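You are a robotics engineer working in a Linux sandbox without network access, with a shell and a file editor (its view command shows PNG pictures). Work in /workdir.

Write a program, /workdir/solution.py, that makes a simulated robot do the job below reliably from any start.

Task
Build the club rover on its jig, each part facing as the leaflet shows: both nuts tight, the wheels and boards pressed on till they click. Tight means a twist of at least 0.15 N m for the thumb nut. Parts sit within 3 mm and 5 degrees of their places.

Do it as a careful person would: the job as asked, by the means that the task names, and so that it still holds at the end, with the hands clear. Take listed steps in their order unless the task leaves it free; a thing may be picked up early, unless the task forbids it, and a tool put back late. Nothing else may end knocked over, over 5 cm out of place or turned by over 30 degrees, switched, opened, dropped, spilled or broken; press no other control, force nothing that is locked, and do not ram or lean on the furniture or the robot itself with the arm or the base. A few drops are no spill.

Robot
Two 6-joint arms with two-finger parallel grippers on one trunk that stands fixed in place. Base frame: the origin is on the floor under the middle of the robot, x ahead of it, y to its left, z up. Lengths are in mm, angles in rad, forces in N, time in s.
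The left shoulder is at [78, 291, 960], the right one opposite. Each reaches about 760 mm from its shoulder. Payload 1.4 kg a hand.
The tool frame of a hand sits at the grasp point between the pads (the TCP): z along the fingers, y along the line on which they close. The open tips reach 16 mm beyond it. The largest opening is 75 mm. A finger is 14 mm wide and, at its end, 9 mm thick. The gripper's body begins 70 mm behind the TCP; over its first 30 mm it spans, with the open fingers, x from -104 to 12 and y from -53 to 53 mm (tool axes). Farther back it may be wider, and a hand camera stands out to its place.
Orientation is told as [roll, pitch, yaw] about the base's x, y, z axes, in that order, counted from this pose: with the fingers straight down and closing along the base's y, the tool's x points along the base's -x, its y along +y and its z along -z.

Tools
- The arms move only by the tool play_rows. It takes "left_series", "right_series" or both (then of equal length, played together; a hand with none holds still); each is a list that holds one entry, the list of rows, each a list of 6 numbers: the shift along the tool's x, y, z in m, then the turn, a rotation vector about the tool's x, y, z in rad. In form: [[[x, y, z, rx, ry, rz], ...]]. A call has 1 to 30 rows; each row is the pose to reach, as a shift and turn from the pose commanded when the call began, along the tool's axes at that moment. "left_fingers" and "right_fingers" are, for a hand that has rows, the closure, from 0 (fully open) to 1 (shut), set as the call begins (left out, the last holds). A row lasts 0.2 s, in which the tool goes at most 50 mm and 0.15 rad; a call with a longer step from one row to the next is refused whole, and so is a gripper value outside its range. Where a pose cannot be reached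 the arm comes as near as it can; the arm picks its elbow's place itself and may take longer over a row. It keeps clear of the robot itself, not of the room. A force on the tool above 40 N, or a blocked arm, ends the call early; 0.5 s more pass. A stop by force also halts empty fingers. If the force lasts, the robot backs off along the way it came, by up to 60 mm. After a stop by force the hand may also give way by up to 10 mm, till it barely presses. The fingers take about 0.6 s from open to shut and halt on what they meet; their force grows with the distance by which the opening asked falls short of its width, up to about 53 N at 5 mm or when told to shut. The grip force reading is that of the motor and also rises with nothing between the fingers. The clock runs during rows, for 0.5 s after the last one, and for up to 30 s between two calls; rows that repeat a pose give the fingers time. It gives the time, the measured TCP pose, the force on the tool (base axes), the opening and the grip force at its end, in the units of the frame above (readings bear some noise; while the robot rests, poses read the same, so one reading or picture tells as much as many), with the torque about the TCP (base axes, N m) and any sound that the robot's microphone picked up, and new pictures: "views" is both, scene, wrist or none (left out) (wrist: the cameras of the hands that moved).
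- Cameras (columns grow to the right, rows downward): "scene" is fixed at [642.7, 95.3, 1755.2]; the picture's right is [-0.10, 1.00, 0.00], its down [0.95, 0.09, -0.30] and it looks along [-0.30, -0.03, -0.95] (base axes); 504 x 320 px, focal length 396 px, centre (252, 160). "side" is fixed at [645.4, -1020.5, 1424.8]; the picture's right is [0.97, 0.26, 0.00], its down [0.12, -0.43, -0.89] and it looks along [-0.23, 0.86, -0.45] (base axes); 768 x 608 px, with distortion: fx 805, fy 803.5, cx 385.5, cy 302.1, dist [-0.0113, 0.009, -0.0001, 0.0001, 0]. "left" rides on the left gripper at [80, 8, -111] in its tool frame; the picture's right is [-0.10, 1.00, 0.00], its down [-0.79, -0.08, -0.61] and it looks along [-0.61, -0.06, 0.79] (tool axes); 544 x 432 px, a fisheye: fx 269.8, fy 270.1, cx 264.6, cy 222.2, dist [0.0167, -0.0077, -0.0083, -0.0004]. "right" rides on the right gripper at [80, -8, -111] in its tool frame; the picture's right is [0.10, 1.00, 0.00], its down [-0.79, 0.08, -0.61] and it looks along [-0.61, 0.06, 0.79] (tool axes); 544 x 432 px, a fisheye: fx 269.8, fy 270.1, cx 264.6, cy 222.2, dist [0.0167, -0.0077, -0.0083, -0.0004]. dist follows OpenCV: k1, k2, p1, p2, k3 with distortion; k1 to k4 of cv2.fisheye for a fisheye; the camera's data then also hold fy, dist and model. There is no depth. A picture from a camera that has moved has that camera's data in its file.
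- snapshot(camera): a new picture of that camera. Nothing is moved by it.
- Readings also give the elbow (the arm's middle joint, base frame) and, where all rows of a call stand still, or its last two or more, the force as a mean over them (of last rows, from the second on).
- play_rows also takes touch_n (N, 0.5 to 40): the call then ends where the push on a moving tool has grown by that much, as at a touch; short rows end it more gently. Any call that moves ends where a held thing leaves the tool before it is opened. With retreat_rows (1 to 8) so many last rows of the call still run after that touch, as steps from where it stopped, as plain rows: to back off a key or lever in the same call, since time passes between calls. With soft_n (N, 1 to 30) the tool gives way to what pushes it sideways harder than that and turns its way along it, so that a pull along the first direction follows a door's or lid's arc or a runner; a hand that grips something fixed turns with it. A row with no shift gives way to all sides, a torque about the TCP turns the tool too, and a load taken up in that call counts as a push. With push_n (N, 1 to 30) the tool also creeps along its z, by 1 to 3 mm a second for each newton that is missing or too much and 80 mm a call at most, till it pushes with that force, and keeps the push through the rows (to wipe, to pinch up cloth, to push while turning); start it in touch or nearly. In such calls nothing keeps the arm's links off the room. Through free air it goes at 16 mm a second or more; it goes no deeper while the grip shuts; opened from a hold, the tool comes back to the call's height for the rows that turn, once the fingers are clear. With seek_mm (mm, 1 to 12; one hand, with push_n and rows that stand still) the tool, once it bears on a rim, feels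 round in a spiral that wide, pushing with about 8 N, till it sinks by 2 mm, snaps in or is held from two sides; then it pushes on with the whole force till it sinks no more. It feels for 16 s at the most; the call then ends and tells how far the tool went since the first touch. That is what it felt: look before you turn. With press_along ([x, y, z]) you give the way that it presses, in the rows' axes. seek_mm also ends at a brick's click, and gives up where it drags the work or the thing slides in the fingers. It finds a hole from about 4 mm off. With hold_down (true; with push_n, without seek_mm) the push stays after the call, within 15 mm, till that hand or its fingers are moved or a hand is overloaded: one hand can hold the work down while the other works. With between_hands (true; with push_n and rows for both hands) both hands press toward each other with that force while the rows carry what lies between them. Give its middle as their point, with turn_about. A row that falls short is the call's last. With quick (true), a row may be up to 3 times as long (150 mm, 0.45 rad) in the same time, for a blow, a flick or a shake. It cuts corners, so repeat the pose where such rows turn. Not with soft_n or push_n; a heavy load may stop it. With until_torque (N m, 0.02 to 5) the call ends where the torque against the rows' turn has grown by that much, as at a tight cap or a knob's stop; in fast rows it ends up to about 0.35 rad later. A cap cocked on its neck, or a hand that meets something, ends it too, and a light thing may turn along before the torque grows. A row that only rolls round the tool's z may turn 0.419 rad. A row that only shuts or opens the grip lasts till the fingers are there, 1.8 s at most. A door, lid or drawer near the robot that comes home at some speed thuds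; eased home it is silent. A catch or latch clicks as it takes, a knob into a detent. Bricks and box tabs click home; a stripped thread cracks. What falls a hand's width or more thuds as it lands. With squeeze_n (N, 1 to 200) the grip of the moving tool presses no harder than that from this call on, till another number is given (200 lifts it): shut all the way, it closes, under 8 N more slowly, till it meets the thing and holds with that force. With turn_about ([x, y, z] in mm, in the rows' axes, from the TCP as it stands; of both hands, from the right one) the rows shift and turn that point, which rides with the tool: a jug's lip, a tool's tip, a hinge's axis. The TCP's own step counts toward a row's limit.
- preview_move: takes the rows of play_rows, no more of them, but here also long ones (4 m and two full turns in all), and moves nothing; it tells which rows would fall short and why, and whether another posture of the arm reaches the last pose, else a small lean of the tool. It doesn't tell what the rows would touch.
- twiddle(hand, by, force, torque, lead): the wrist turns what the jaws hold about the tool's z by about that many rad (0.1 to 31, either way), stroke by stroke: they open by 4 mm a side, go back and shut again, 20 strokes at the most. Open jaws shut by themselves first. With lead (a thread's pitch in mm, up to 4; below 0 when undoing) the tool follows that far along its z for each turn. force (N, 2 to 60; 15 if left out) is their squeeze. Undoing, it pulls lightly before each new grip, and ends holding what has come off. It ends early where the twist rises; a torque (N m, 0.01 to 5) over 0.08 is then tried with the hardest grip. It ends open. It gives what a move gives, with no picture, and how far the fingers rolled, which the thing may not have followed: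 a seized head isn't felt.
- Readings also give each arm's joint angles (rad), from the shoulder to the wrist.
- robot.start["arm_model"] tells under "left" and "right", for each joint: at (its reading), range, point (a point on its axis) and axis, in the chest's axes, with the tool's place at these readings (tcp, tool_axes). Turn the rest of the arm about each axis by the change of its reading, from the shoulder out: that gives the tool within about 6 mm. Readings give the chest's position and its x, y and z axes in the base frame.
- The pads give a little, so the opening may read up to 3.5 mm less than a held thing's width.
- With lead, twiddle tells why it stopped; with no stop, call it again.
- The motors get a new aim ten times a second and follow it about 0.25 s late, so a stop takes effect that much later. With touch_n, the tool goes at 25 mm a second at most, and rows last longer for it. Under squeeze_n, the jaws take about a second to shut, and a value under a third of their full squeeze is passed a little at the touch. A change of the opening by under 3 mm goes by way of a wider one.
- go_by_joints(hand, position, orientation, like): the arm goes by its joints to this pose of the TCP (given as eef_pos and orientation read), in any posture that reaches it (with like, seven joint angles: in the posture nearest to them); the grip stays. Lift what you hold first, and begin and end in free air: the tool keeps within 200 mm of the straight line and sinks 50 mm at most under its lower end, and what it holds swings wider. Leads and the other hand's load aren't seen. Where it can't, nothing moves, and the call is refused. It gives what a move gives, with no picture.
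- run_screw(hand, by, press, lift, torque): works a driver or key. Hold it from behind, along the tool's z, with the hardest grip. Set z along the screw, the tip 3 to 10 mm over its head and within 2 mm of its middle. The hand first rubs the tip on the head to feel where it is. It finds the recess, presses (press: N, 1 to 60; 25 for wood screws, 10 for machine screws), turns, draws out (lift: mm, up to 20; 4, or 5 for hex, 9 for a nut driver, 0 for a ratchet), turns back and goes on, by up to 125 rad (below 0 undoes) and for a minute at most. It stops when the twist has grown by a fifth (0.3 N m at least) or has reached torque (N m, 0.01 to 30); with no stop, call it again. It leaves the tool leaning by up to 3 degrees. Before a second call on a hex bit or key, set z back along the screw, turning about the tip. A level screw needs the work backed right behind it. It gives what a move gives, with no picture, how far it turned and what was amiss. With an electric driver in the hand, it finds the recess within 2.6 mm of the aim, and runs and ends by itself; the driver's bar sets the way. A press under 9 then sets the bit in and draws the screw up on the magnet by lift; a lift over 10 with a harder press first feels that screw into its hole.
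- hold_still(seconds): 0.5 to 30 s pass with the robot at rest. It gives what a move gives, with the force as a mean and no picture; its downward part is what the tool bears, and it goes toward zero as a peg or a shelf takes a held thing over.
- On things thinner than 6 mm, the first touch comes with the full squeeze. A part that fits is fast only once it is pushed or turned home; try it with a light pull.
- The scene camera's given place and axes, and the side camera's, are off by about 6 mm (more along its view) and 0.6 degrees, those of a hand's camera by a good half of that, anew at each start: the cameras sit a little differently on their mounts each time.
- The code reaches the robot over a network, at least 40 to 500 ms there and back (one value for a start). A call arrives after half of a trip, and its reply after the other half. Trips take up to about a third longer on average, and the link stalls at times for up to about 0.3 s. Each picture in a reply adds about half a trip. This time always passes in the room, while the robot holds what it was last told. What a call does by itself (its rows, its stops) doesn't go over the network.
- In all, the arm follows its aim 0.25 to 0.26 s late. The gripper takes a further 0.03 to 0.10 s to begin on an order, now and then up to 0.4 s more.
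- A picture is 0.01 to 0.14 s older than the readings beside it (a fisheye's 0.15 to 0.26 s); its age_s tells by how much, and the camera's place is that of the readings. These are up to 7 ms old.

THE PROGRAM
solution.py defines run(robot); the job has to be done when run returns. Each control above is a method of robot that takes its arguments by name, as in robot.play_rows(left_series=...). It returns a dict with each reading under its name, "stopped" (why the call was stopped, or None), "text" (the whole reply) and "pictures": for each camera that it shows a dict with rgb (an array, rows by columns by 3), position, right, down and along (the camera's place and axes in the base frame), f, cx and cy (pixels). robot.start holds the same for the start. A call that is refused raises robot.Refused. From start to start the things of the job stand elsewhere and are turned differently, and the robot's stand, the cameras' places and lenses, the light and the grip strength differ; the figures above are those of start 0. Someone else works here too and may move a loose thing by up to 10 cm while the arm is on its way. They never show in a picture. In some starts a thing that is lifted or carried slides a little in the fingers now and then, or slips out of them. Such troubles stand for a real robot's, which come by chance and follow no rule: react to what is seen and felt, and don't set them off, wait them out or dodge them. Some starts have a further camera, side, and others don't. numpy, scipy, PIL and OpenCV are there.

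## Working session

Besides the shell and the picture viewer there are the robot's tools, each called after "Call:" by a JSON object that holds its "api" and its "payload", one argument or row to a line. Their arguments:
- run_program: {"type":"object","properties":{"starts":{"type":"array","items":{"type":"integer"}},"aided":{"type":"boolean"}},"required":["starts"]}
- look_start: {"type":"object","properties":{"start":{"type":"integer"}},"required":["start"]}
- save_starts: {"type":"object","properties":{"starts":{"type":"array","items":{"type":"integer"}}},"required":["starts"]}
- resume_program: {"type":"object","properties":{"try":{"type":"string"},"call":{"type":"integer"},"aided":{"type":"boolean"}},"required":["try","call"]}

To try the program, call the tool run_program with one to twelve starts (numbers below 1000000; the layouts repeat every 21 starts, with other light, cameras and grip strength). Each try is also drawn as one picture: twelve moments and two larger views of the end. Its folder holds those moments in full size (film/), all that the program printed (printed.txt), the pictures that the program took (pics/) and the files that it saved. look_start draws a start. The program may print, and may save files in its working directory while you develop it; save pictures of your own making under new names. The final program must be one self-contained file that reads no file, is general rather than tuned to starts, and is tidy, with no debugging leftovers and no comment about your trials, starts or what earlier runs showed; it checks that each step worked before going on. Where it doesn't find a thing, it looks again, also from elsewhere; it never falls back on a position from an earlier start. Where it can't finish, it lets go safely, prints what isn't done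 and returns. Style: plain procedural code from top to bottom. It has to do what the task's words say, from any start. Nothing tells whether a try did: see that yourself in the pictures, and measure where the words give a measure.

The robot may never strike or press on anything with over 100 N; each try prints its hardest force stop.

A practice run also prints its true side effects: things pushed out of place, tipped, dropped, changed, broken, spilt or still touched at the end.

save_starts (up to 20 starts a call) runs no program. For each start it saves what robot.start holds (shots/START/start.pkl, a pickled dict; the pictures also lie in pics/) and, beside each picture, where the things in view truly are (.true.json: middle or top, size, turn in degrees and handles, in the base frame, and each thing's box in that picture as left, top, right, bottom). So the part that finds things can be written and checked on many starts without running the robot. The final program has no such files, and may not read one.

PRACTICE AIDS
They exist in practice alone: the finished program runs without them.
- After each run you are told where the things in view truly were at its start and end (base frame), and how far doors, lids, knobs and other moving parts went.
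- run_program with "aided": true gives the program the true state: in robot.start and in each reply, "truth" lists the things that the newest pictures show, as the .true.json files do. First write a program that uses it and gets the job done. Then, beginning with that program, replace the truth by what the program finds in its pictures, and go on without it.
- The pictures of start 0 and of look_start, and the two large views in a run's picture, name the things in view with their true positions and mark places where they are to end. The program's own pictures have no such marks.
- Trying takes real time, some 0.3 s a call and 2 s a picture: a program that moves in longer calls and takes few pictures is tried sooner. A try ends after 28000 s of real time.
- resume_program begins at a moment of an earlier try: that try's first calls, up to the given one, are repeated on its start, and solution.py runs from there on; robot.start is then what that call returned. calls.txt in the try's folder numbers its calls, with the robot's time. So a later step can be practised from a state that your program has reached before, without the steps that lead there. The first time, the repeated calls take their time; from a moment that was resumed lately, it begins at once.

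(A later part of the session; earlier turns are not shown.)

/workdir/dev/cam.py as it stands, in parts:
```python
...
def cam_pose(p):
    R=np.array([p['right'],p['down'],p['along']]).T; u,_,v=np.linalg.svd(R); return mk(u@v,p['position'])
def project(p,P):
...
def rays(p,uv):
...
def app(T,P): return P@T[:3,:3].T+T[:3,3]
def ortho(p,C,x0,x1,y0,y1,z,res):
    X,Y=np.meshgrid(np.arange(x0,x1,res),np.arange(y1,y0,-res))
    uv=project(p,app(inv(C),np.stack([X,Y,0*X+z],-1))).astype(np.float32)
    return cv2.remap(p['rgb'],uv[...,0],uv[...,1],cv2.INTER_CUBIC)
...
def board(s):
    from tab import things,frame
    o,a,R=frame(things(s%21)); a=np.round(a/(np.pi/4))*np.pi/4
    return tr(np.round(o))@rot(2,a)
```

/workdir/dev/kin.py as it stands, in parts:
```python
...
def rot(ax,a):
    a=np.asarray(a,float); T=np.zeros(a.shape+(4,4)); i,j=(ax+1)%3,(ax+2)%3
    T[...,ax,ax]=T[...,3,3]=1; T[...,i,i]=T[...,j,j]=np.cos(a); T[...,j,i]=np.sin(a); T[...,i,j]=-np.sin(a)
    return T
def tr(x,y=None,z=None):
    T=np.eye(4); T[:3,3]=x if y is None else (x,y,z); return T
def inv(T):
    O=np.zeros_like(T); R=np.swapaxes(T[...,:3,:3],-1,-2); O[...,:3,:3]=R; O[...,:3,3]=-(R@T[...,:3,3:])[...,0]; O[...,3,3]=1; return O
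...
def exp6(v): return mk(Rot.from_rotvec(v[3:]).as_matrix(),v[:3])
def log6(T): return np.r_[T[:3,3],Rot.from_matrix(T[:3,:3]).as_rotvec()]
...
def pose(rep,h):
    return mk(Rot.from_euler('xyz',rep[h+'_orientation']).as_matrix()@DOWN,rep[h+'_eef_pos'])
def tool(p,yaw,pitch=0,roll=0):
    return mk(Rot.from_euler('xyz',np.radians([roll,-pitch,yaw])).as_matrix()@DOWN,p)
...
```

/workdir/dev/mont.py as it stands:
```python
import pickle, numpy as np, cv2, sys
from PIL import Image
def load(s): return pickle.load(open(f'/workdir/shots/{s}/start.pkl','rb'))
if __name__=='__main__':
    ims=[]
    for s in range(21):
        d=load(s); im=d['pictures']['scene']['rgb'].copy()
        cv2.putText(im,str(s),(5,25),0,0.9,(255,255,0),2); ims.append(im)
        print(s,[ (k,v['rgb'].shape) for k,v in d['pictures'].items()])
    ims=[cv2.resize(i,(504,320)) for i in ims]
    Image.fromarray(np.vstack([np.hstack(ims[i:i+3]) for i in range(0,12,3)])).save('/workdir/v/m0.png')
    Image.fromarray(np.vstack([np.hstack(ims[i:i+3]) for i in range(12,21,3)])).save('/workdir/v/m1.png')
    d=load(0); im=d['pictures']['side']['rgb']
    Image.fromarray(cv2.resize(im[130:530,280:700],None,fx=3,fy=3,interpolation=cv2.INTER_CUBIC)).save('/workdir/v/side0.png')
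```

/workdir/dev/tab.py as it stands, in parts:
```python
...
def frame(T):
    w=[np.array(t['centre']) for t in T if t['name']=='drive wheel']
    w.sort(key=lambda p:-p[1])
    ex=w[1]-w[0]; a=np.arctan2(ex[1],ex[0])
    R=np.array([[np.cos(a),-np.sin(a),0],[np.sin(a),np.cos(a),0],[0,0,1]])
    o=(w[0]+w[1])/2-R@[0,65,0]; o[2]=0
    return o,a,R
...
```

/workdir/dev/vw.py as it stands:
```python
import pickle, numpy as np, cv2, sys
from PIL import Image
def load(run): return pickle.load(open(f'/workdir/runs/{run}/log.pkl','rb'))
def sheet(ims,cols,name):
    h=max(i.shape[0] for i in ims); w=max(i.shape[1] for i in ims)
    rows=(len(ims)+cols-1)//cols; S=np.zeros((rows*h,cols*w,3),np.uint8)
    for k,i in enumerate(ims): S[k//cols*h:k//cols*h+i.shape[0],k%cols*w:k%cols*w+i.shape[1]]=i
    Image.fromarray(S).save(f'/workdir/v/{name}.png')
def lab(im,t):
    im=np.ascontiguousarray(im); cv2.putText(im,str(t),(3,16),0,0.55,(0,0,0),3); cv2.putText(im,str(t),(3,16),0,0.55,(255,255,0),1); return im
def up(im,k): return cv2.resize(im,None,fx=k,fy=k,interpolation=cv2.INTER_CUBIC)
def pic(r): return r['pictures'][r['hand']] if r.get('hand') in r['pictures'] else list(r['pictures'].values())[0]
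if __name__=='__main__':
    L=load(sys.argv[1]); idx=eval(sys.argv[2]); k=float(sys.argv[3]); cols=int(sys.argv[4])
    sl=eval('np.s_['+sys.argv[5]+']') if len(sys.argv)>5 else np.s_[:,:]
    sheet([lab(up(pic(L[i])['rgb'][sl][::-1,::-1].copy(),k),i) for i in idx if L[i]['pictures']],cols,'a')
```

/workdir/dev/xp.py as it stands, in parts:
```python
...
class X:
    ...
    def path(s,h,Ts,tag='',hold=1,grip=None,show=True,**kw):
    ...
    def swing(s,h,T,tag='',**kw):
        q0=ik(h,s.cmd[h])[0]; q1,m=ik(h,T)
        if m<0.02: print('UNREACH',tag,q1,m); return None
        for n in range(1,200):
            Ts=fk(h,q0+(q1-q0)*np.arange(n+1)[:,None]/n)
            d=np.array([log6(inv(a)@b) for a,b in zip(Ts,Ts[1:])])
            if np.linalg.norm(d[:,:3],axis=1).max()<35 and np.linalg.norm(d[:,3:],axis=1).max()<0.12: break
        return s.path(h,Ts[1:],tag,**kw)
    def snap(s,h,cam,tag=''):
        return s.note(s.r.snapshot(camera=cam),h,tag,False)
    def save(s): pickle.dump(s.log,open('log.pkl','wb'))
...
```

View /workdir/v/a.png

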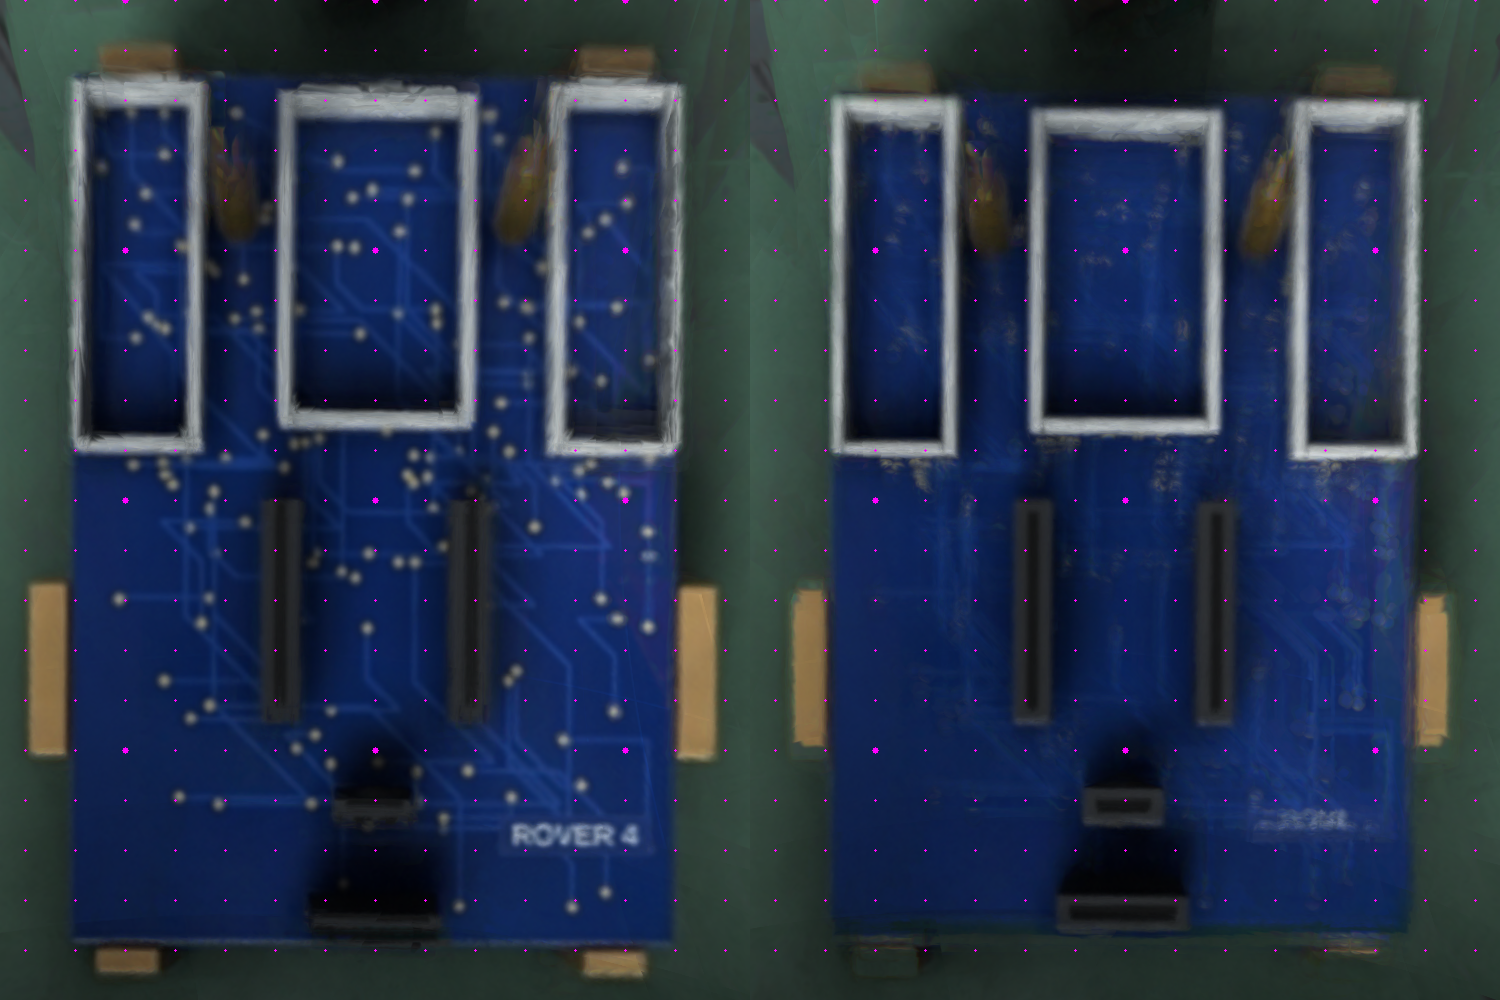

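```bash
cd /workdir; cat > dev/vis.py <<'E'
import numpy as np, cv2
from scipy.spatial import ConvexHull
from cam import *
PAINT={'mat':(80,120,100),'wood':(190,155,105),'table':(200,200,195),'blue':(22,45,120),'white':(200,205,210),'black':(28,28,30),
 'brass':(140,105,35),'steel':(150,150,150),'yellow':(205,175,25),'red':(185,30,28),'orange':(190,75,25),'cell':(35,140,65),'copper':(180,90,45),
 'pcb':(25,100,45),'maroon':(150,30,25),'trim':(45,85,175),'teal':(15,95,105),'mesh':(85,85,88),'grey':(58,60,64),'hole':(60,40,12),'slot':(12,12,12),'socket':(45,45,50),'navy':(50,90,140),'paper':(245,245,240)}
NAMES=list(PAINT)
def tone(rgb):
    rgb=np.asarray(rgb,np.float32); s=rgb.sum(-1,keepdims=True)
    return np.concatenate([(rgb[...,:1]-rgb[...,1:2])/(s+60)*11,(rgb[...,:1]+rgb[...,1:2]-2*rgb[...,2:])/(s+60)*6.5,np.log(s+60)*2.2],-1)
TONES=tone([PAINT[n] for n in NAMES])
def loft(a,b,paint,step=2.5):
    a,b=np.array(a,float),np.array(b,float); pts=np.r_[a,b]
    pl=ConvexHull(pts).equations; pl=pl[np.unique(pl.round(4)+0.,axis=0,return_index=True)[1]]
    edges=np.concatenate([np.stack([a,np.roll(a,1,0)],1),np.stack([b,np.roll(b,1,0)],1),np.stack([a,b],1)])
    mid=(pts.min(0)+pts.max(0))/2
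    return dict(planes=pl,edges=edges,paint=NAMES.index(paint),mid=mid,radius=np.linalg.norm(pts-mid,axis=1).max(),corners=pts)
def box(x,y,z,paint):
    x,y,z=[(-v/2,v/2) if np.isscalar(v) else v for v in(x,y,z)]
    ring=[(x[0],y[0]),(x[1],y[0]),(x[1],y[1]),(x[0],y[1])]
    return loft([(*p,z[0]) for p in ring],[(*p,z[1]) for p in ring],paint)
def rod(axis,at,dia,span,paint,n=16):
    t=np.arange(n)*2*np.pi/n; ring=np.c_[np.cos(t),np.sin(t)]*dia/2*(1+(np.pi/n)**2/3)+at
    return loft(np.insert(ring,axis,span[0],1),np.insert(ring,axis,span[1],1),paint)
def shape(solids,step=2.,like=None):
    E=np.concatenate([s['edges'] for s in solids]); own=np.concatenate([[i]*len(s['edges']) for i,s in enumerate(solids)])
    ln=np.linalg.norm(E[:,1]-E[:,0],axis=1)
    n=np.maximum(1,np.round(ln/np.maximum(step,np.sqrt(ln)*0.35))).astype(int) if like is None else like['n']
    k=np.repeat(np.arange(len(E)),n); t=np.concatenate([(np.arange(m)+.5)/m for m in n])
    d=(E[:,1]-E[:,0])[k]
    return dict(solids=solids,n=n,pts=E[k,0]+d*t[:,None],dirs=d/(ln[k,None]+1e-9),owner=own[k],mids=np.array([s['mid'] for s in solids]),radii=np.array([s['radius'] for s in solids]))
def cast(scene,C,d):
    """scene: list of (shape,pose); rays d in camera axes"""
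    depth=np.full(len(d),1e4); paint=np.full(len(d),-1); thing=np.full(len(d),-1); solid=np.full(len(d),-1); facing=np.zeros((len(d),3))
    for k,(S,T) in enumerate(scene):
        A=inv(T)@C; o=A[:3,3]; r=d@A[:3,:3].T; m=S['mids']-o; far=(m*m).sum(1)-S['radii']**2
        near=(m@r.T>np.sqrt(np.maximum(far,0))[:,None])|(far<0)[:,None]
        for j in np.flatnonzero(near.any(1)):
            s=S['solids'][j]; i=np.flatnonzero(near[j]); n=s['planes'][:,:3]
            den=n@r[i].T+1e-12; t=-(n@o+s['planes'][:,3])[:,None]/den
            tin=np.where(den<0,t,-1e9); t0=tin.max(0); t1=np.where(den>0,t,1e9).min(0)
            hit=(t0<t1)&(t0>0)&(t0<depth[i]); i=i[hit]
            depth[i]=t0[hit]; paint[i]=s['paint']; thing[i]=k; solid[i]=j; facing[i]=n[tin[:,hit].argmax(0)]@T[:3,:3].T
    return depth,paint,thing,solid,facing
def make_view(p,C,gain=(1,1,1)):
    v=dict(p); v['pose']=C; v['img']=cv2.GaussianBlur(p['rgb'].astype(np.float32)*np.float32(gain),(0,0),0.6); return v
def inside(v,u,edge=3):
    h,w=v['rgb'].shape[:2]; ok=(u[...,0]>edge)&(u[...,0]<w-1-edge)&(u[...,1]>edge)&(u[...,1]<h-1-edge)
    if v.get('model')=='fisheye': ok&=np.hypot(u[...,0]-v['cx'],u[...,1]-v['cy'])<1.0*v['f']
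    return ok
def sample(img,u): 
    u=u.astype(np.float32); return cv2.remap(img,u[...,0],u[...,1],cv2.INTER_LINEAR,borderMode=cv2.BORDER_REPLICATE)
def outline(v,S,T,others):
    A=inv(v['pose'])@T; P=app(A,S['pts']); u=project(v,P); t=project(v,P+0.2*S['dirs']@A[:3,:3].T)-u
    dist=np.linalg.norm(P,axis=1); ln=np.linalg.norm(t,axis=1)
    i=np.flatnonzero(inside(v,u)&(P[:,2]>10)&(ln*dist>0.05*v['f'])); n=np.c_[-t[i,1],t[i,0]]/ln[i,None]
    depth,paint,thing,solid,_=cast([(S,T)]+others,v['pose'],rays(v,np.r_[u[i]-0.4*n,u[i]+0.4*n]))
    depth,paint,thing,solid=[a.reshape(2,-1) for a in(depth,paint,thing,solid)]
    slack=dist[i]*3/v['f']
    ok=((thing==0)&(solid==S['owner'][i])).any(0)&(depth.min(0)>dist[i]-slack)&(paint[0]!=paint[1])
    return i[ok],u[i[ok]],n[ok],paint[:,ok],ln[i[ok]]
def likeness(tn,paint):
    d=((tn-TONES[paint])**2).sum(-1); return np.where(paint<0,0.5,1/(1+d/2.5))
def measure(v,S,T,others,reach):
    i,u,n,paint,ln=outline(v,S,T,others)
    if not len(i): return i,u,n,np.zeros((0,3)),np.zeros((0,3))
    s=np.arange(-reach-2,reach+2.01,0.5); at=u[:,None]+s[:,None]*n[:,None]; t=n[:,None,::-1]*[1,-1]
    c=(sample(v['img'],at)+sample(v['img'],at+t)+sample(v['img'],at-t))/3
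    g=c[:,2:]-c[:,:-2]; g=np.linalg.norm(g,axis=-1)[:,2:-2]; tn=tone(c)
    a,b=tn[:,:-6],tn[:,6:]; pa,pb=paint[0][:,None],paint[1][:,None]
    want=TONES[pb]-TONES[pa]; got=b-a; size=np.linalg.norm(got,axis=-1)+1e-6
    agree=np.where((pa<0)|(pb<0),0.7,(got*want).sum(-1)/size/(np.linalg.norm(want,axis=-1)+1e-6))
    power=np.clip(agree,0,1)*np.minimum(size,1.5)/1.5*np.sqrt(likeness(a,pa)*likeness(b,pb))
    peak=(g[:,1:-1]>g[:,:-2])&(g[:,1:-1]>=g[:,2:])&(g[:,1:-1]>2.5)
    power=power[:,1:-1]*peak; pos=s[4:-4]+0.25*(g[:,:-2]-g[:,2:])/np.minimum(g[:,:-2]+g[:,2:]-2*g[:,1:-1],-1e-6)
    top=np.argsort(-power,1)[:,:3]
    return i,u,n,np.take_along_axis(pos,top,1),np.take_along_axis(power,top,1)
def assign(off,pos,power,sigma):
    w=power*np.exp(-0.5*np.minimum(((pos-off[:,None])/sigma)**2,50)); tot=w.sum(1)
    return (w*(pos-off[:,None])).sum(1)/(tot+1e-9),tot/(tot+0.15)
def fit(S,T,views,others,spread,reaches=(8,3),prior=None,frame=np.eye(4)):
    """views: list; others(v)-> scene; spread: prior sigmas in frame (model coords)"""
    prior=T if prior is None else prior; info=np.diag(1/np.asarray(spread,float)**2)
    steps=[frame@exp6(e)@inv(frame) for e in np.diag([.1,.1,.1,.001,.001,.001])]; h=np.array([.1,.1,.1,.001,.001,.001])
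    for reach in reaches:
        seen=[(v,)+measure(v,S,T,others(v),reach) for v in views]
        for sigma in np.geomspace(max(reach*0.6,.8),max(reach*0.12,0.6),6):
            H=info.copy(); b=-info@log6(inv(prior@frame)@T@frame); good=total=0
            for v,i,u,n,pos,power in seen:
                A=inv(v['pose'])@T; X=S['pts'][i]; u0=project(v,app(A,X))
                J=np.stack([((project(v,app(A@e,X))-u0)*n).sum(1) for e in steps],1)/h
                r,w=assign(((u0-u)*n).sum(1),pos,power,sigma); good+=w.sum(); total+=len(w); w=w/(1.5*sigma)**2
                H+=J.T@(J*w[:,None]); b+=J.T@(w*r)
            T=T@frame@exp6(np.linalg.solve(H,b))@inv(frame)
    return T,good/max(total,1),np.linalg.inv(H),total
E
cat > dev/mfit.py <<'E'
from vis import *
from vw import *
def overlay(v,scene,k=3,roi=None,dots=True,flip=True,only=None):
    im=np.clip(v['rgb']*v.get('gain',1.),0,255).astype(np.uint8); h,w=im.shape[:2]; U=[]
    for j,(S,T) in enumerate(scene):
        if only is not None and j not in only: continue
        U.append(outline(v,S,T,scene[:j]+scene[j+1:])[1])
    if roi=='auto':
        u=project(v,app(inv(v['pose'])@scene[0][1],scene[0][0]['pts'])); c=(u.min(0)+u.max(0))/2; r=max((u.max(0)-u.min(0)).max()/2+8,20); roi=(c[0]-r,c[1]-r,c[0]+r,c[1]+r); k=k/(2*r)
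    x0,y0,x1,y1=roi or (0,0,w,h)
    M=np.array([[k,0,-x0*k],[0,k,-y0*k]]); O=cv2.warpAffine(im,M,(int(round((x1-x0)*k)),int(round((y1-y0)*k))),flags=cv2.INTER_CUBIC)
    if dots:
      for u in np.concatenate(U): cv2.circle(O,tuple(np.round((u-[x0,y0])*k*8).astype(int)),8,(255,0,255),-1,cv2.LINE_AA,3)
    return O[::-1,::-1].copy() if flip and v.get('model')=='fisheye' else O
def refine(build,par,free,obs,others,reaches=(4,3,2,2),spread=(3,3,3,.03,.03,.03),step=2.,psig=2.,extra=None):
    """obs: list of dict(view, T) ; fits dims + each pose (obs with same 'g' share the pose)"""
    par=dict(par); p0=np.array([par[k] for k in free]); h=np.array([.1,.1,.1,.001,.001,.001]); steps=[exp6(e) for e in np.diag(h)]
    groups=sorted({o.get('g',j) for j,o in enumerate(obs)}); nf=len(free)
    for reach in reaches:
        S=shape(build(par),step); seen=[measure(o['view'],S,o['T'],others(o),reach) for o in obs]
        dS=[(shape(build({**par,k:par[k]+.05}),step,S)['pts']-S['pts'])/.05 for k in free]; pts=S['pts'].copy()
        for sigma in np.geomspace(reach*0.6,0.5,5):
            N=nf+6*len(groups); H=np.diag(np.r_[np.full(nf,1/psig**2),np.tile(1/np.array(spread)**2,len(groups))]); b=np.zeros(N); b[:nf]=(p0-[par[k] for k in free])/psig**2; rs=[];ws=[]
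            for j,(o,(i,u,n,pos,power)) in enumerate(zip(obs,seen)):
                v=o['view']; A=inv(v['pose'])@o['T']; X=pts[i]; u0=project(v,app(A,X)); g=groups.index(o.get('g',j))
                J=np.stack([((project(v,app(A,X+d[i]*.05))-u0)*n).sum(1)/.05 for d in dS]+[((project(v,app(A@e,X))-u0)*n).sum(1)/hh for e,hh in zip(steps,h)],1)
                r,w=assign(((u0-u)*n).sum(1),pos,power,sigma); rs.append(r);ws.append(w); w=w/sigma**2; ix=np.r_[np.arange(nf),nf+6*g+np.arange(6)]
                H[np.ix_(ix,ix)]+=J.T@(J*w[:,None]); b[ix]+=J.T@(w*r)
            x=np.linalg.solve(H,b)
            for k,d,e in zip(free,dS,x): par[k]+=e; pts+=d*e
            for j,o in enumerate(obs): g=groups.index(o.get('g',j)); o['T']=o['T']@exp6(x[nf+6*g:nf+6*g+6])
    sd=np.sqrt(np.diag(np.linalg.inv(H))); rs,ws=np.concatenate(rs),np.concatenate(ws)
    print('rms',np.sqrt((ws*rs**2).sum()/ws.sum()).round(2),'inl',ws.mean().round(2),', '.join(f'{k}={par[k]:.2f}'+(f'(±{s:.1f})' if s>.25 else '') for k,s in zip(free,sd)))
    return par
def colours(obs,S,others):
    acc={}
    for o in obs:
        v=o['view']; h,w=v['rgb'].shape[:2]; U=np.stack(np.meshgrid(np.arange(0,w,2.),np.arange(0,h,2.)),-1)
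        _,paint,thing,_,_=cast([(S,o['T'])]+others(o),v['pose'],rays(v,U.reshape(-1,2))); paint=np.where((thing==0)&inside(v,U.reshape(-1,2)),paint,-1).reshape(U.shape[:2]).astype(np.float32)
        ok=(cv2.erode(paint,np.ones((2,2)))==cv2.dilate(paint,np.ones((2,2))))
        for p in np.unique(paint[ok]):
            if p>=0: acc.setdefault(NAMES[int(p)],[]).append(v['img'][::2,::2][ok&(paint==p)])
    for k,a in acc.items():
        a=np.concatenate(a); t=tone(a); print(k,len(a),np.median(a,0).round(),'sd',(1.48*np.median(abs(t-np.median(t,0)),0)).round(2),end='; ')
    print()
E
cat > dev/f_ch.py <<'E'
from mfit import *
from types import SimpleNamespace as NS
def bay(x,y,z,t,paint='white'):
    return [box((x[0],x[0]+t),y,z,paint),box((x[1]-t,x[1]),y,z,paint),box((x[0]+t,x[1]-t),(y[0],y[0]+t),z,paint),box((x[0]+t,x[1]-t),(y[1]-t,y[1]),z,paint)]
def chassis(p):
    p=NS(**p); z=p.z; s=[box(p.w,(p.y0,p.y1),(z-1.8,z),'blue')]
    s+=bay((-p.bx,p.bx),(p.by0,p.by1),(z,z+p.bh),p.t)
    for k in(-1,1):
        s+=bay(sorted((k*p.mx0,k*p.mx1)),(p.my0,p.my1),(z,z+p.mh),p.t)
        s+=[rod(2,(k*p.sx,p.sy),p.sd,(z,z+p.sh),'brass'),rod(2,(k*p.sx,p.sy),p.td,(z+p.sh,z+p.th),'steel')]
        s+=[box((k*p.cx-p.hw,k*p.cx+p.hw),(p.cy0,p.cy1),(z,z+p.hh),'socket'),box((k*p.cx-p.gw,k*p.cx+p.gw),(p.cy0+p.ge,p.cy1-p.ge),(z+p.hh,z+p.hh+.02),'slot')]
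    for y,w in((p.uy,p.uw),(p.ly,p.lw)):
        s+=[box(w,(y-p.hw,y+p.hw),(z,z+p.hh),'socket'),box(w-2*p.ge,(y-p.gw,y+p.gw),(z+p.hh,z+p.hh+.02),'slot')]
    return s
par=dict(z=775,w=120,y0=-86,y1=86,bx=19,by0=15,by1=79,bh=6,t=2,mx0=33.5,mx1=58.5,my0=10.5,my1=82,mh=6,sx=26.5,sy=56,sd=7,sh=25,td=5,th=43,cx=18.2,hw=3.7,cy0=-43,cy1=1.5,hh=8.5,gw=1.2,ge=2.5,uy=-59.5,uw=16,ly=-81,lw=26)
if __name__=='__main__':
    L=load('005_start19'); idx,Cs,M=pickle.load(open('/workdir/dev/ba2.pkl','rb'))
    mat=(shape([box(720,(-164,146),(740,753),'mat')]),np.eye(4))
    obs=[dict(view=make_view(pic(L[i]),C),T=tr(0,-1.5,0)@rot(2,-.004),g=0) for i,C in zip(idx,Cs)]
    free=[k for k in par if k not in('z','y0')]
    par=refine(chassis,par,free,obs,lambda o:[mat],reaches=(5,4,3,2))
    print(log6(obs[0]['T']))
    S=shape(chassis(par)); colours(obs,S,lambda o:[mat])
    pickle.dump((par,obs[0]['T']),open('/workdir/dev/ch.pkl','wb'))
    sheet([overlay(obs[k]['view'],[(S,obs[k]['T']),mat],760,'auto',only=[0]) for k in(0,9)],2,'a')
E
cd dev; time python3 f_ch.py
```

```text
rms 0.29 inl 0.58 w=120.38, y1=86.62, bx=19.09, by0=15.95, by1=80.46, bh=5.59, t=2.38, mx0=34.22, mx1=59.23, my0=10.89, my1=82.50, mh=5.45, sx=27.37, sy=56.65, sd=7.62, sh=22.46, td=4.73, th=40.43, cx=18.22, hw=3.65, cy0=-42.68, cy1=1.52, hh=8.38, gw=1.21, ge=2.45, uy=-59.01, uw=15.92, ly=-80.25, lw=26.15
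[-2.18580330e+00 -5.20206379e-01  2.08788382e-01  1.52781487e-03
  2.61580417e-03 -5.67810472e-03]
blue 112311 [16. 36. 81.] sd [0.29 0.71 0.47]; white 8573 [135. 142. 146.] sd [0.04 0.11 0.53]; brass 1085 [58. 50. 30.] sd [0.23 0.77 0.61]; steel 769 [129. 136. 136.] sd [0.09 0.14 1.  ]; slot 829 [24. 25. 26.] sd [0.04 0.06 0.24]; socket 4614 [34. 37. 43.] sd [0.07 0.25 0.43]; 
real	0m9.443s
user	0m13.194s
sys	0m0.296s
```

View /workdir/v/a.png

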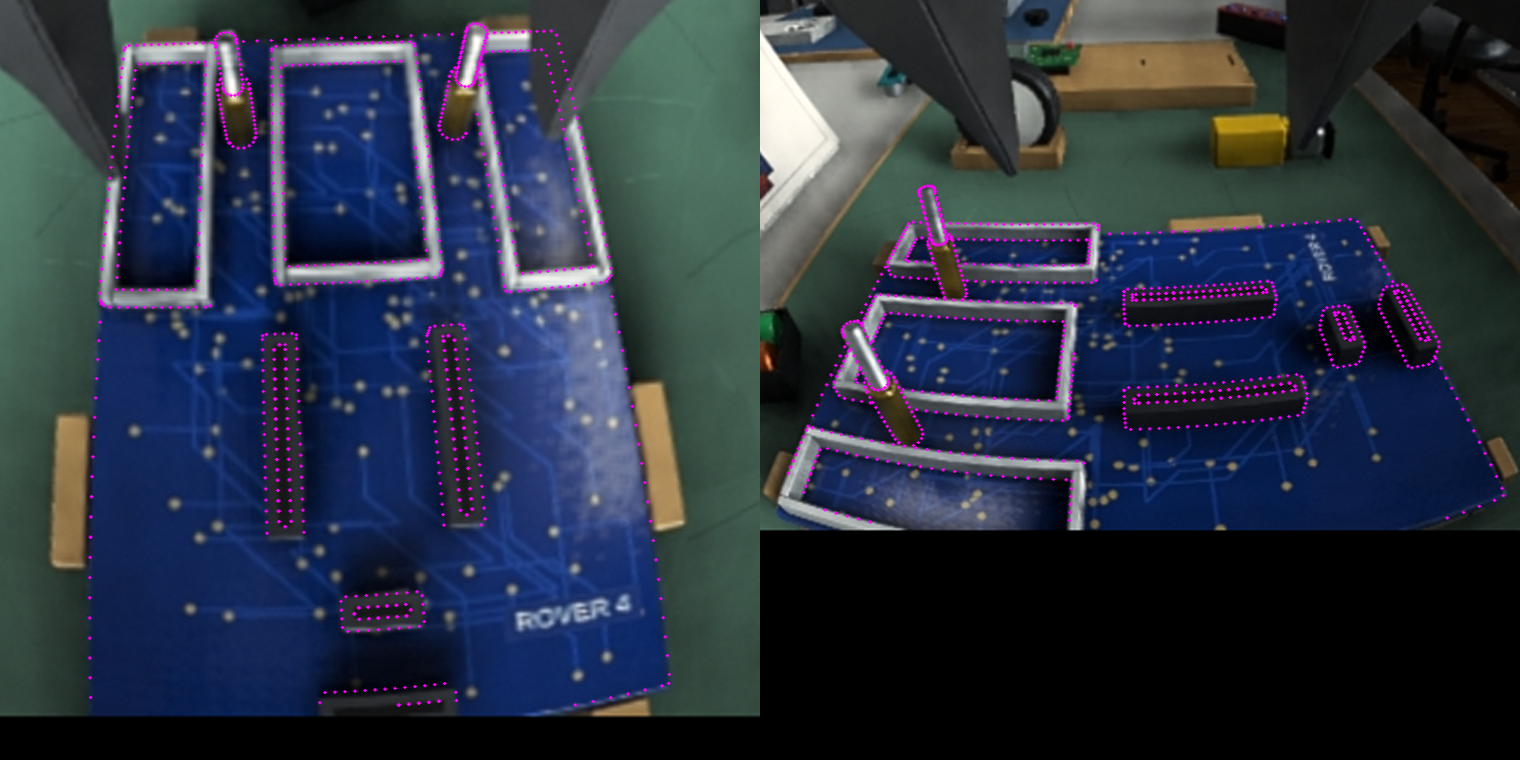

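```bash
cd /workdir; cat > dev/o1.py <<'E'
from mfit import *
from mont import load as ld
def grid(O,x0,y1,res,step=10):
    O=O.copy()
    for x in range(int(np.ceil(x0/step))*step,int(x0+O.shape[1]*res),step):
        for y in range(int(y1//step)*step,int(y1-O.shape[0]*res),-step): cv2.circle(O,(int(round((x-x0)/res)),int(round((y1-y)/res))),1 if (x%100 or y%100) else 3,(255,0,255),-1)
    return O
if __name__=='__main__':
  Os=[]
  for s in range(40):
    p=ld(s)['pictures']['scene']; Os.append(ortho(p,inv(board(s))@cam_pose(p),-460,460,-230,230,758,.6))
  ref=np.median(Os,0).astype(np.float32)
  for it in range(2):
    for k,O in enumerate(Os):
        W=np.eye(2,3,dtype=np.float32); m=np.zeros(O.shape[:2],np.uint8); m[120:680,150:1400]=255
        try:
            _,W=cv2.findTransformECC(ref[...,0]-ref[...,2]*.5,(O[...,0]-O[...,2]*.5).astype(np.float32),W,cv2.MOTION_AFFINE,(3,30,1e-4),m,15)
            Os[k]=cv2.warpAffine(O,W,O.shape[1::-1],flags=cv2.WARP_INVERSE_MAP|1)
        except Exception as e: pass
    ref=np.median(Os,0).astype(np.float32)
  sheet([grid(ref.astype(np.uint8),-460,230,.6,20)],1,'a')
E
cd dev; time python3 o1.py; cd ..; cat > solution.py <<'E'
import sys; sys.path.insert(0,'/workdir/dev')
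from xp import *
def run(robot):
    x=X(robot)
    x.swing('right',tool([330,-220,1000],45,20),'a',show=False)
    x.swing('left',tool([330,220,1000],-45,20),'a',show=False)
    R=tool([400,-40,1000],90,30)
    x.swing('right',tool([400,-90,1000],80,35),'a')
    k=0
    for T in [tool([400,40,990],-90,0),tool([400,60,990],-40,0),tool([400,60,990],0,0),tool([420,60,990],40,0),tool([400,40,1020],-60,40),tool([400,40,1000],-90,50),tool([420,60,1000],0,50),tool([400,70,950],-30,10)]:
        x.swing('left',T,'g',grip=[0,.6,0,.6][k%4],hold=4,views='wrist'); k+=1
        x.snap('right','right','g')
    for g in(0,.25,.5,.75,.9,1):
        x.path('left',[x.cmd['left']],'gap',grip=g,hold=4,views='wrist')
    x.save()
E
```

```text
real	1m50.753s
user	2m2.837s
sys	0m6.479s
```

View /workdir/v/a.png

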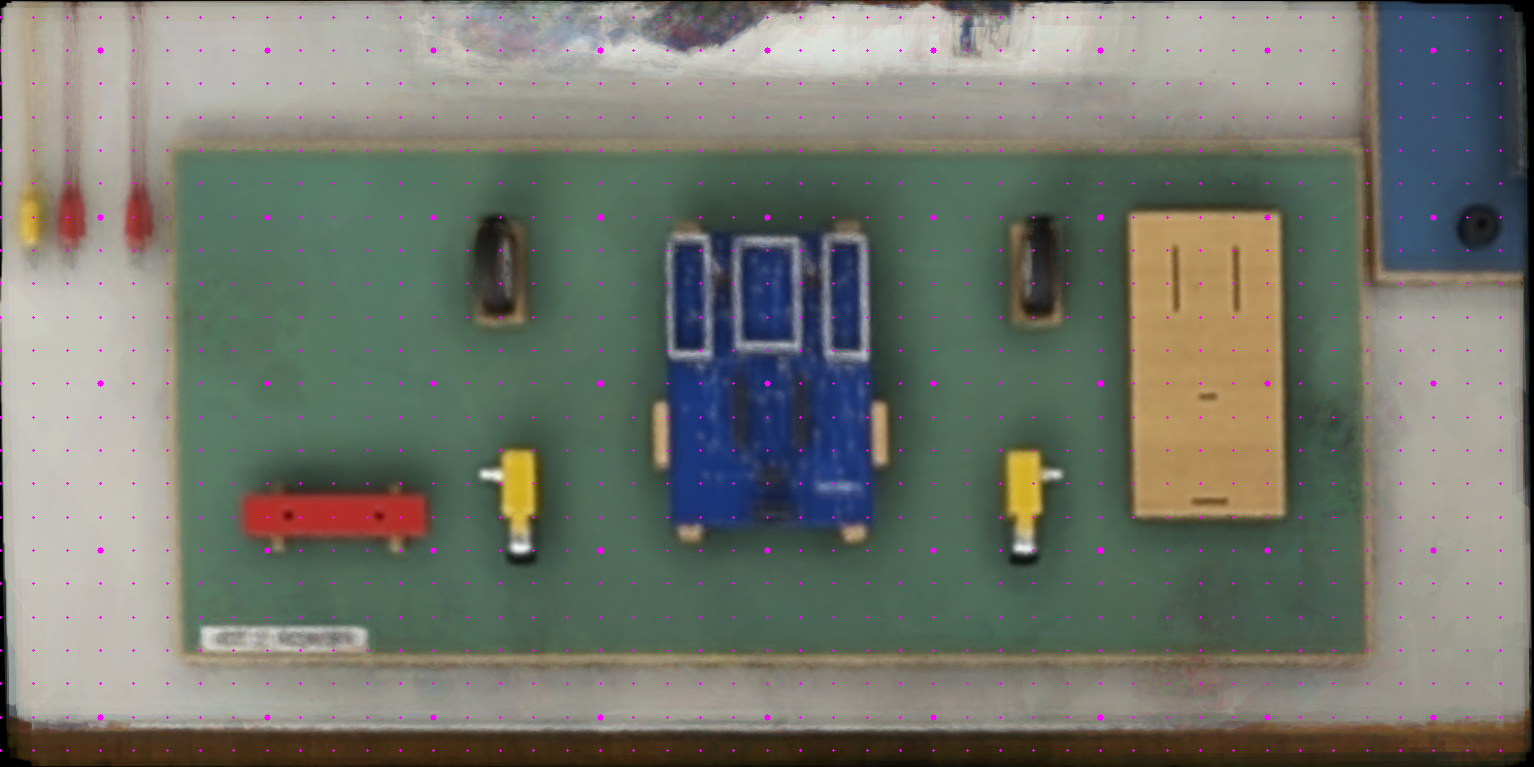

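Call:
{"api": "run_program", "payload": {
  "starts": [11]
}}

```text
start 11: the program ran to its end; ended at 33 s after 21 calls; force stops 0; side effects: none; picture: runs/007_start11/film.png
truly, at the start (base frame, mm): battery holder middle [544.0, 262.0, 760.0], turned 85.0 degrees; gear motor middle [451.0, 136.0, 761.0], turned 85.0 degrees; gear motor middle [450.0, -177.0, 761.0], turned 95.0 degrees; motor clamp middle [446.0, 240.0, 762.0], turned -90.0 degrees; thumb nut middle [395.0, 314.0, 757.0], turned 9.0 degrees; thumb nut middle [390.0, 72.0, 757.0], turned 83.0 degrees; drive wheel middle [590.0, 140.0, 778.0], turned 180.0 degrees; drive wheel middle [590.0, -180.0, 778.0], turned 0.0 degrees; controller board middle [537.0, -370.0, 762.0], turned 54.0 degrees; line sensor middle [345.0, -249.0, 752.0], turned -97.0 degrees; sonar module middle [421.0, -313.0, 758.0], turned 86.0 degrees; knurled nut middle [619.0, -445.0, 757.0], turned 180.0 degrees; yellow banana plug middle [620.0, 464.0, 746.0], turned 91.0 degrees; yellow banana plug middle [620.0, 424.0, 746.0], turned -95.0 degrees; black banana plug middle [620.0, 488.0, 746.0], turned 112.0 degrees; red banana plug middle [620.0, 400.0, 746.0], turned 117.0 degrees
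truly, at the end (base frame, mm): battery holder middle [544.0, 262.0, 760.0], turned 85.0 degrees; gear motor middle [451.0, 136.0, 761.0], turned 85.0 degrees; gear motor middle [450.0, -177.0, 761.0], turned 95.0 degrees; motor clamp middle [446.0, 240.0, 762.0], turned -90.0 degrees; thumb nut middle [395.0, 314.0, 757.0], turned 9.0 degrees; thumb nut middle [390.0, 72.0, 757.0], turned 83.0 degrees; drive wheel middle [590.0, 140.0, 778.0], turned 180.0 degrees; drive wheel middle [590.0, -180.0, 778.0], turned 0.0 degrees; controller board middle [537.0, -370.0, 762.0], turned 54.0 degrees; line sensor middle [345.0, -249.0, 752.0], turned -97.0 degrees; sonar module middle [421.0, -313.0, 758.0], turned 86.0 degrees; rover chassis middle [525.0, -20.0, 787.0], turned -90.0 degrees; green work board middle [516.0, -20.0, 757.0], turned -90.0 degrees; red banana plug middle [620.0, 360.0, 746.0], turned 94.0 degrees; rover leaflet middle [800.0, -29.0, 873.0], turned -88.0 degrees; red banana plug middle [620.0, 400.0, 746.0], turned 117.0 degrees
3 a right t 7.2 p [ 401.5  -90.8 1000.8] err [ 1.5 -0.8  0.8] dq [ -2.07   5.65 -11.33   7.18   3.94   4.38] F [-2.8, -1.6, -0.7] gap 75.0 None []
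UNREACH g [-0.73  0.91  0.46  1.77 -0.    0.84] -0.23694679377745875
UNREACH g [-0.62  1.02  0.24  1.88 -0.    0.08] -0.34647147584498583
UNREACH g [-0.56  0.86  0.54  1.73 -0.   -0.56] -0.19847322872885242
UNREACH g [-0.49  0.81  0.65  1.68 -0.   -1.19] -0.1496747509438321
8 g left t 10.6 p [ 399.9   40.2 1022.8] err [-0.1  0.2  2.8] dq [-1.93 -2.19 -8.12  7.68 -6.85 -4.69] F [-2.9, 1.1, -1.0] gap 74.8 None []
10 g left t 13.3 p [ 399.6   40.2 1002.1] err [-0.4  0.2  2.1] dq [ -0.31 -10.03   7.28  -8.4   -1.81  -6.51] F [-2.3, 0.6, 0.8] gap 30.4 None []
12 g left t 18.2 p [420.4  60.  997.3] err [ 0.4 -0.  -2.7] dq [ 2.21  7.82 -3.12  3.34  5.31  4.42] F [0.2, 0.1, -0.8] gap 74.6 None []
14 g left t 21.5 p [400.4  70.4 950.2] err [0.4 0.4 0.2] dq [-0.84 -5.19  7.24 -7.17 -5.26  0.61] F [-3.3, 2.0, -0.6] gap 30.4 None []
16 gap left t 23.8 p [400.5  70.3 950.5] err [0.5 0.3 0.5] dq [-0.88 -2.27  1.53 -2.4  -4.96  1.53] F [-3.1, 1.0, -1.4] gap 75.2 None []
17 gap left t 25.7 p [400.7  70.3 950.5] err [0.7 0.3 0.5] dq [-0.57  0.72 -3.13  1.25 -4.77  1.82] F [-3.4, 0.8, -1.5] gap 55.8 None []
18 gap left t 27.6 p [400.9  69.9 950.3] err [ 0.9 -0.1  0.3] dq [-1.17  0.23 -1.58 -1.81 -4.83  2.23] F [1.3, -0.6, -0.3] gap 38.0 None []
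19 gap left t 29.6 p [400.5  70.1 950.1] err [0.5 0.1 0.1] dq [-1.1   3.77 -6.26  4.36 -4.83  0.27] F [-0.1, -0.7, 0.5] gap 18.9 None []
20 gap left t 31.5 p [400.3  70.1 948.2] err [ 0.3  0.1 -1.8] dq [-0.17  3.54  1.64 -2.54 -1.61  1.18] F [1.0, -0.5, 0.7] gap 8.2 None []
21 gap left t 33.4 p [400.1  70.  948.2] err [ 0.1  0.  -1.8] dq [-0.63  3.04  2.42 -2.81 -1.69  0.73] F [-1.5, 0.6, -0.8] gap 0.1 None []
```

```bash
cd /workdir; python3 - <<'E'
import sys; sys.path.insert(0,'dev')
from vw import *
L=load('007_start11')
ims=[lab(L[i]['pictures']['right']['rgb'][::-1,::-1].copy(),i) for i in(9,11,13,15)]+[lab(L[i]['pictures']['left']['rgb'][::-1,::-1].copy(),i) for i in(19,21)]
sheet(ims,3,'a')
E
```

```text
(no output)
```

View /workdir/v/a.png

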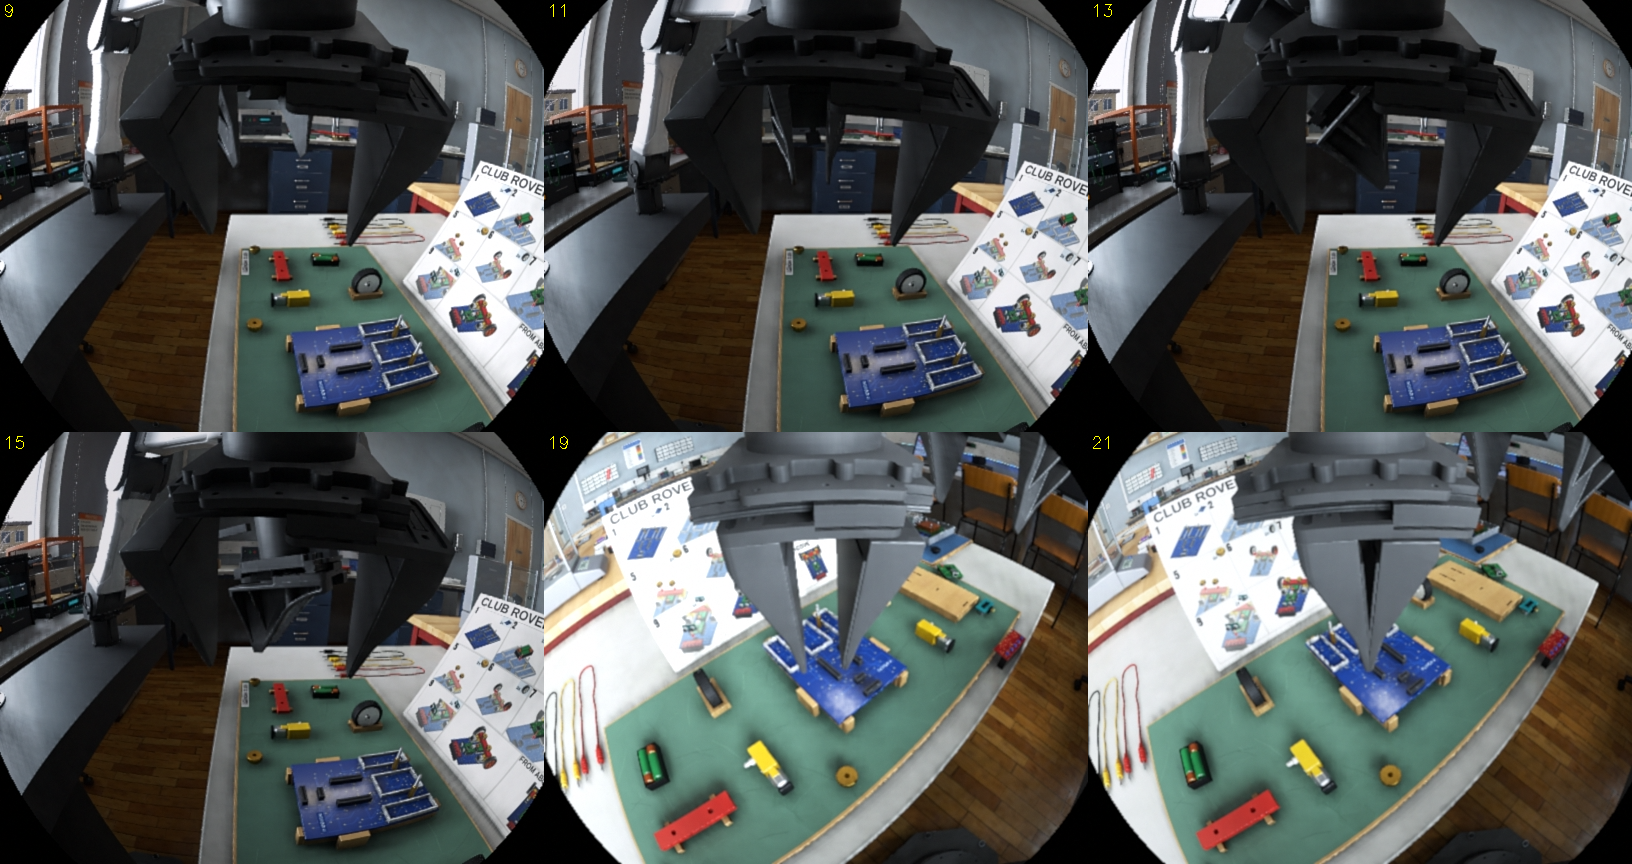

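```bash
cd /workdir; cat > solution.py <<'E'
import sys; sys.path.insert(0,'/workdir/dev')
from xp import *
def run(robot):
    x=X(robot)
    x.swing('right',tool([330,-220,1000],45,20),'a',show=False)
    x.swing('left',tool([330,220,1000],-45,20),'a',show=False)
    x.swing('right',tool([400,-60,1000],85,40),'a')
    k=0
    for T in [tool([410,75,890],0,0),tool([410,85,890],-45,10),tool([410,90,890],-90,20),tool([410,90,890],50,10),tool([410,110,880],0,0),tool([480,150,850],0,0),tool([480,110,900],-20,50)]:
        x.swing('left',T,'g',grip=.3,hold=4,views='wrist'); k+=1
        x.snap('right','right','g')
        if k in(1,6): x.snap('right','side','g')
    x.save()
E
```

```text
(no output)
```

Call:
{"api": "run_program", "payload": {
  "starts": [13]
}}

```text
start 13: the program ran to its end; ended at 36 s after 19 calls; force stops 0; side effects: none; picture: runs/008_start13/film.png
truly, at the start (base frame, mm): battery holder middle [355.0, 348.0, 758.0], turned 108.0 degrees; gear motor middle [451.0, 236.0, 761.0], turned 85.0 degrees; gear motor middle [450.0, -77.0, 761.0], turned 94.0 degrees; motor clamp middle [446.0, 340.0, 762.0], turned -90.0 degrees; thumb nut middle [493.0, 466.0, 747.0], turned 164.0 degrees; thumb nut middle [383.0, 173.0, 757.0], turned 158.0 degrees; drive wheel middle [590.0, 240.0, 778.0], turned 180.0 degrees; drive wheel middle [590.0, -80.0, 778.0], turned 0.0 degrees; controller board middle [655.0, -26.0, 762.0], turned 10.0 degrees; line sensor middle [521.0, -266.0, 762.0], turned 27.0 degrees; sonar module middle [659.0, 65.0, 758.0], turned 117.0 degrees; rover chassis middle [525.0, 80.0, 787.0], turned -90.0 degrees; red banana plug middle [620.0, 460.0, 746.0], turned 94.0 degrees; knurled nut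 middle [619.0, -345.0, 757.0], turned 180.0 degrees; green work board middle [516.0, 80.0, 757.0], turned -90.0 degrees; red banana plug middle [620.0, 500.0, 746.0], turned 117.0 degrees
truly, at the end (base frame, mm): battery holder middle [355.0, 348.0, 758.0], turned 108.0 degrees; gear motor middle [451.0, 236.0, 761.0], turned 85.0 degrees; gear motor middle [450.0, -77.0, 761.0], turned 94.0 degrees; motor clamp middle [446.0, 340.0, 762.0], turned -90.0 degrees; thumb nut middle [493.0, 466.0, 747.0], turned 164.0 degrees; thumb nut middle [383.0, 173.0, 757.0], turned 158.0 degrees; drive wheel middle [590.0, 240.0, 778.0], turned 180.0 degrees; drive wheel middle [590.0, -80.0, 778.0], turned 0.0 degrees; controller board middle [655.0, -26.0, 762.0], turned 10.0 degrees; line sensor middle [521.0, -266.0, 762.0], turned 27.0 degrees; sonar module middle [659.0, 65.0, 758.0], turned 117.0 degrees; rover chassis middle [525.0, 80.0, 787.0], turned -90.0 degrees; green work board middle [516.0, 80.0, 757.0], turned -90.0 degrees; rover leaflet middle [814.0, 127.0, 873.0], turned -95.0 degrees; red banana plug middle [620.0, 460.0, 746.0], turned 94.0 degrees; knurled nut middle [619.0, -345.0, 757.0], turned 180.0 degrees
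3 a right t 7.5 p [400.4 -61.6 999.9] err [ 0.4 -1.6 -0.1] dq [-2.89  2.82 -5.37  8.27  2.72  0.45] F [-1.9, -0.6, -1.2] gap 75.1 None []
4 g left t 10.7 p [409.6  75.1 891.9] err [-0.4  0.1  1.9] dq [  1.68 -10.24   9.58  -5.9    5.48   2.67] F [-3.1, 2.3, -1.1] gap 52.9 None []
7 g left t 14.7 p [410.   86.8 888.1] err [ 0.   1.8 -1.9] dq [ 1.69  7.17 -3.51  5.83 -5.85 -3.3 ] F [1.8, -1.0, 0.0] gap 52.9 None []
9 g left t 18.2 p [409.   90.2 888.4] err [-1.   0.2 -1.6] dq [-2.98  4.33 -0.82  3.54 -5.38 -0.54] F [-0.7, -0.2, 0.6] gap 52.9 None []
11 g left t 24.6 p [409.7  89.8 891.4] err [-0.3 -0.2  1.4] dq [ 0.38 -8.    7.05 -6.4   3.03  5.22] F [-1.9, 1.4, -0.2] gap 52.9 None []
13 g left t 28.3 p [410.2 109.6 881.9] err [ 0.2 -0.4  1.9] dq [-3.04 -9.48  6.35 -5.41 -7.55 -8.03] F [-0.5, 0.8, -0.3] gap 52.9 None []
15 g left t 31.1 p [480.6 151.2 852. ] err [0.6 1.2 2. ] dq [ -0.83 -18.77  24.19 -18.42 -11.66  -5.81] F [-4.0, -0.1, -0.6] gap 52.9 None []
18 g left t 35.3 p [479.9 110.3 898.7] err [-0.1  0.3 -1.3] dq [ 3.08  3.76 -3.59  6.11  6.37 -3.05] F [2.5, -0.1, -0.5] gap 52.9 None []
```

```bash
cd /workdir; cat > dev/o2.py <<'E'
from mfit import *
L=load('008_start13')
def plane_view(p,C,F,x0,x1,y0,y1,res):
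    O=ortho(p,inv(F)@C,x0,x1,y0,y1,0,res); O=(255*(O/255.)**.55).astype(np.uint8)
    for x in range(x0,x1,10):
        for y in range(y1,y0,-10): cv2.circle(O,(int((x-x0)/res),int((y1-y)/res)),1 if (x%50 or y%50) else 3,(255,0,255) if (x or y) else (0,255,0),-1)
    return O
ims=[]
for i in(5,14):
    p=L[i]['pictures']['right']; T=pose(L[i],'left')
    F=T@mk(np.array([[1,0,0],[0,0,-1],[0,1,0.]]).T,[0,-26.5,0])
    ims.append(plane_view(p,cam_pose(p),F,-120,130,-30,150,.33))
ims+=[lab(up((255*(L[i]['pictures']['right']['rgb'][::-1,::-1][60:300,130:430]/255.)**.6).astype(np.uint8),2.5),i) for i in(10,12)]
sheet(ims,2,'a')
E
cd dev; python3 o2.py
```

```text
Traceback (most recent call last):
  File "/workdir/dev/o2.py", line 10, in <module>
    p=L[i]['pictures']['right']; T=pose(L[i],'left')
                                   ~~~~^^^^^^^^^^^^^
  File "/workdir/dev/kin.py", line 48, in pose
    return mk(Rot.from_euler('xyz',rep[h+'_orientation']).as_matrix()@DOWN,rep[h+'_eef_pos'])
                                   ~~~^^^^^^^^^^^^^^^^^^
KeyError: 'left_orientation'
```

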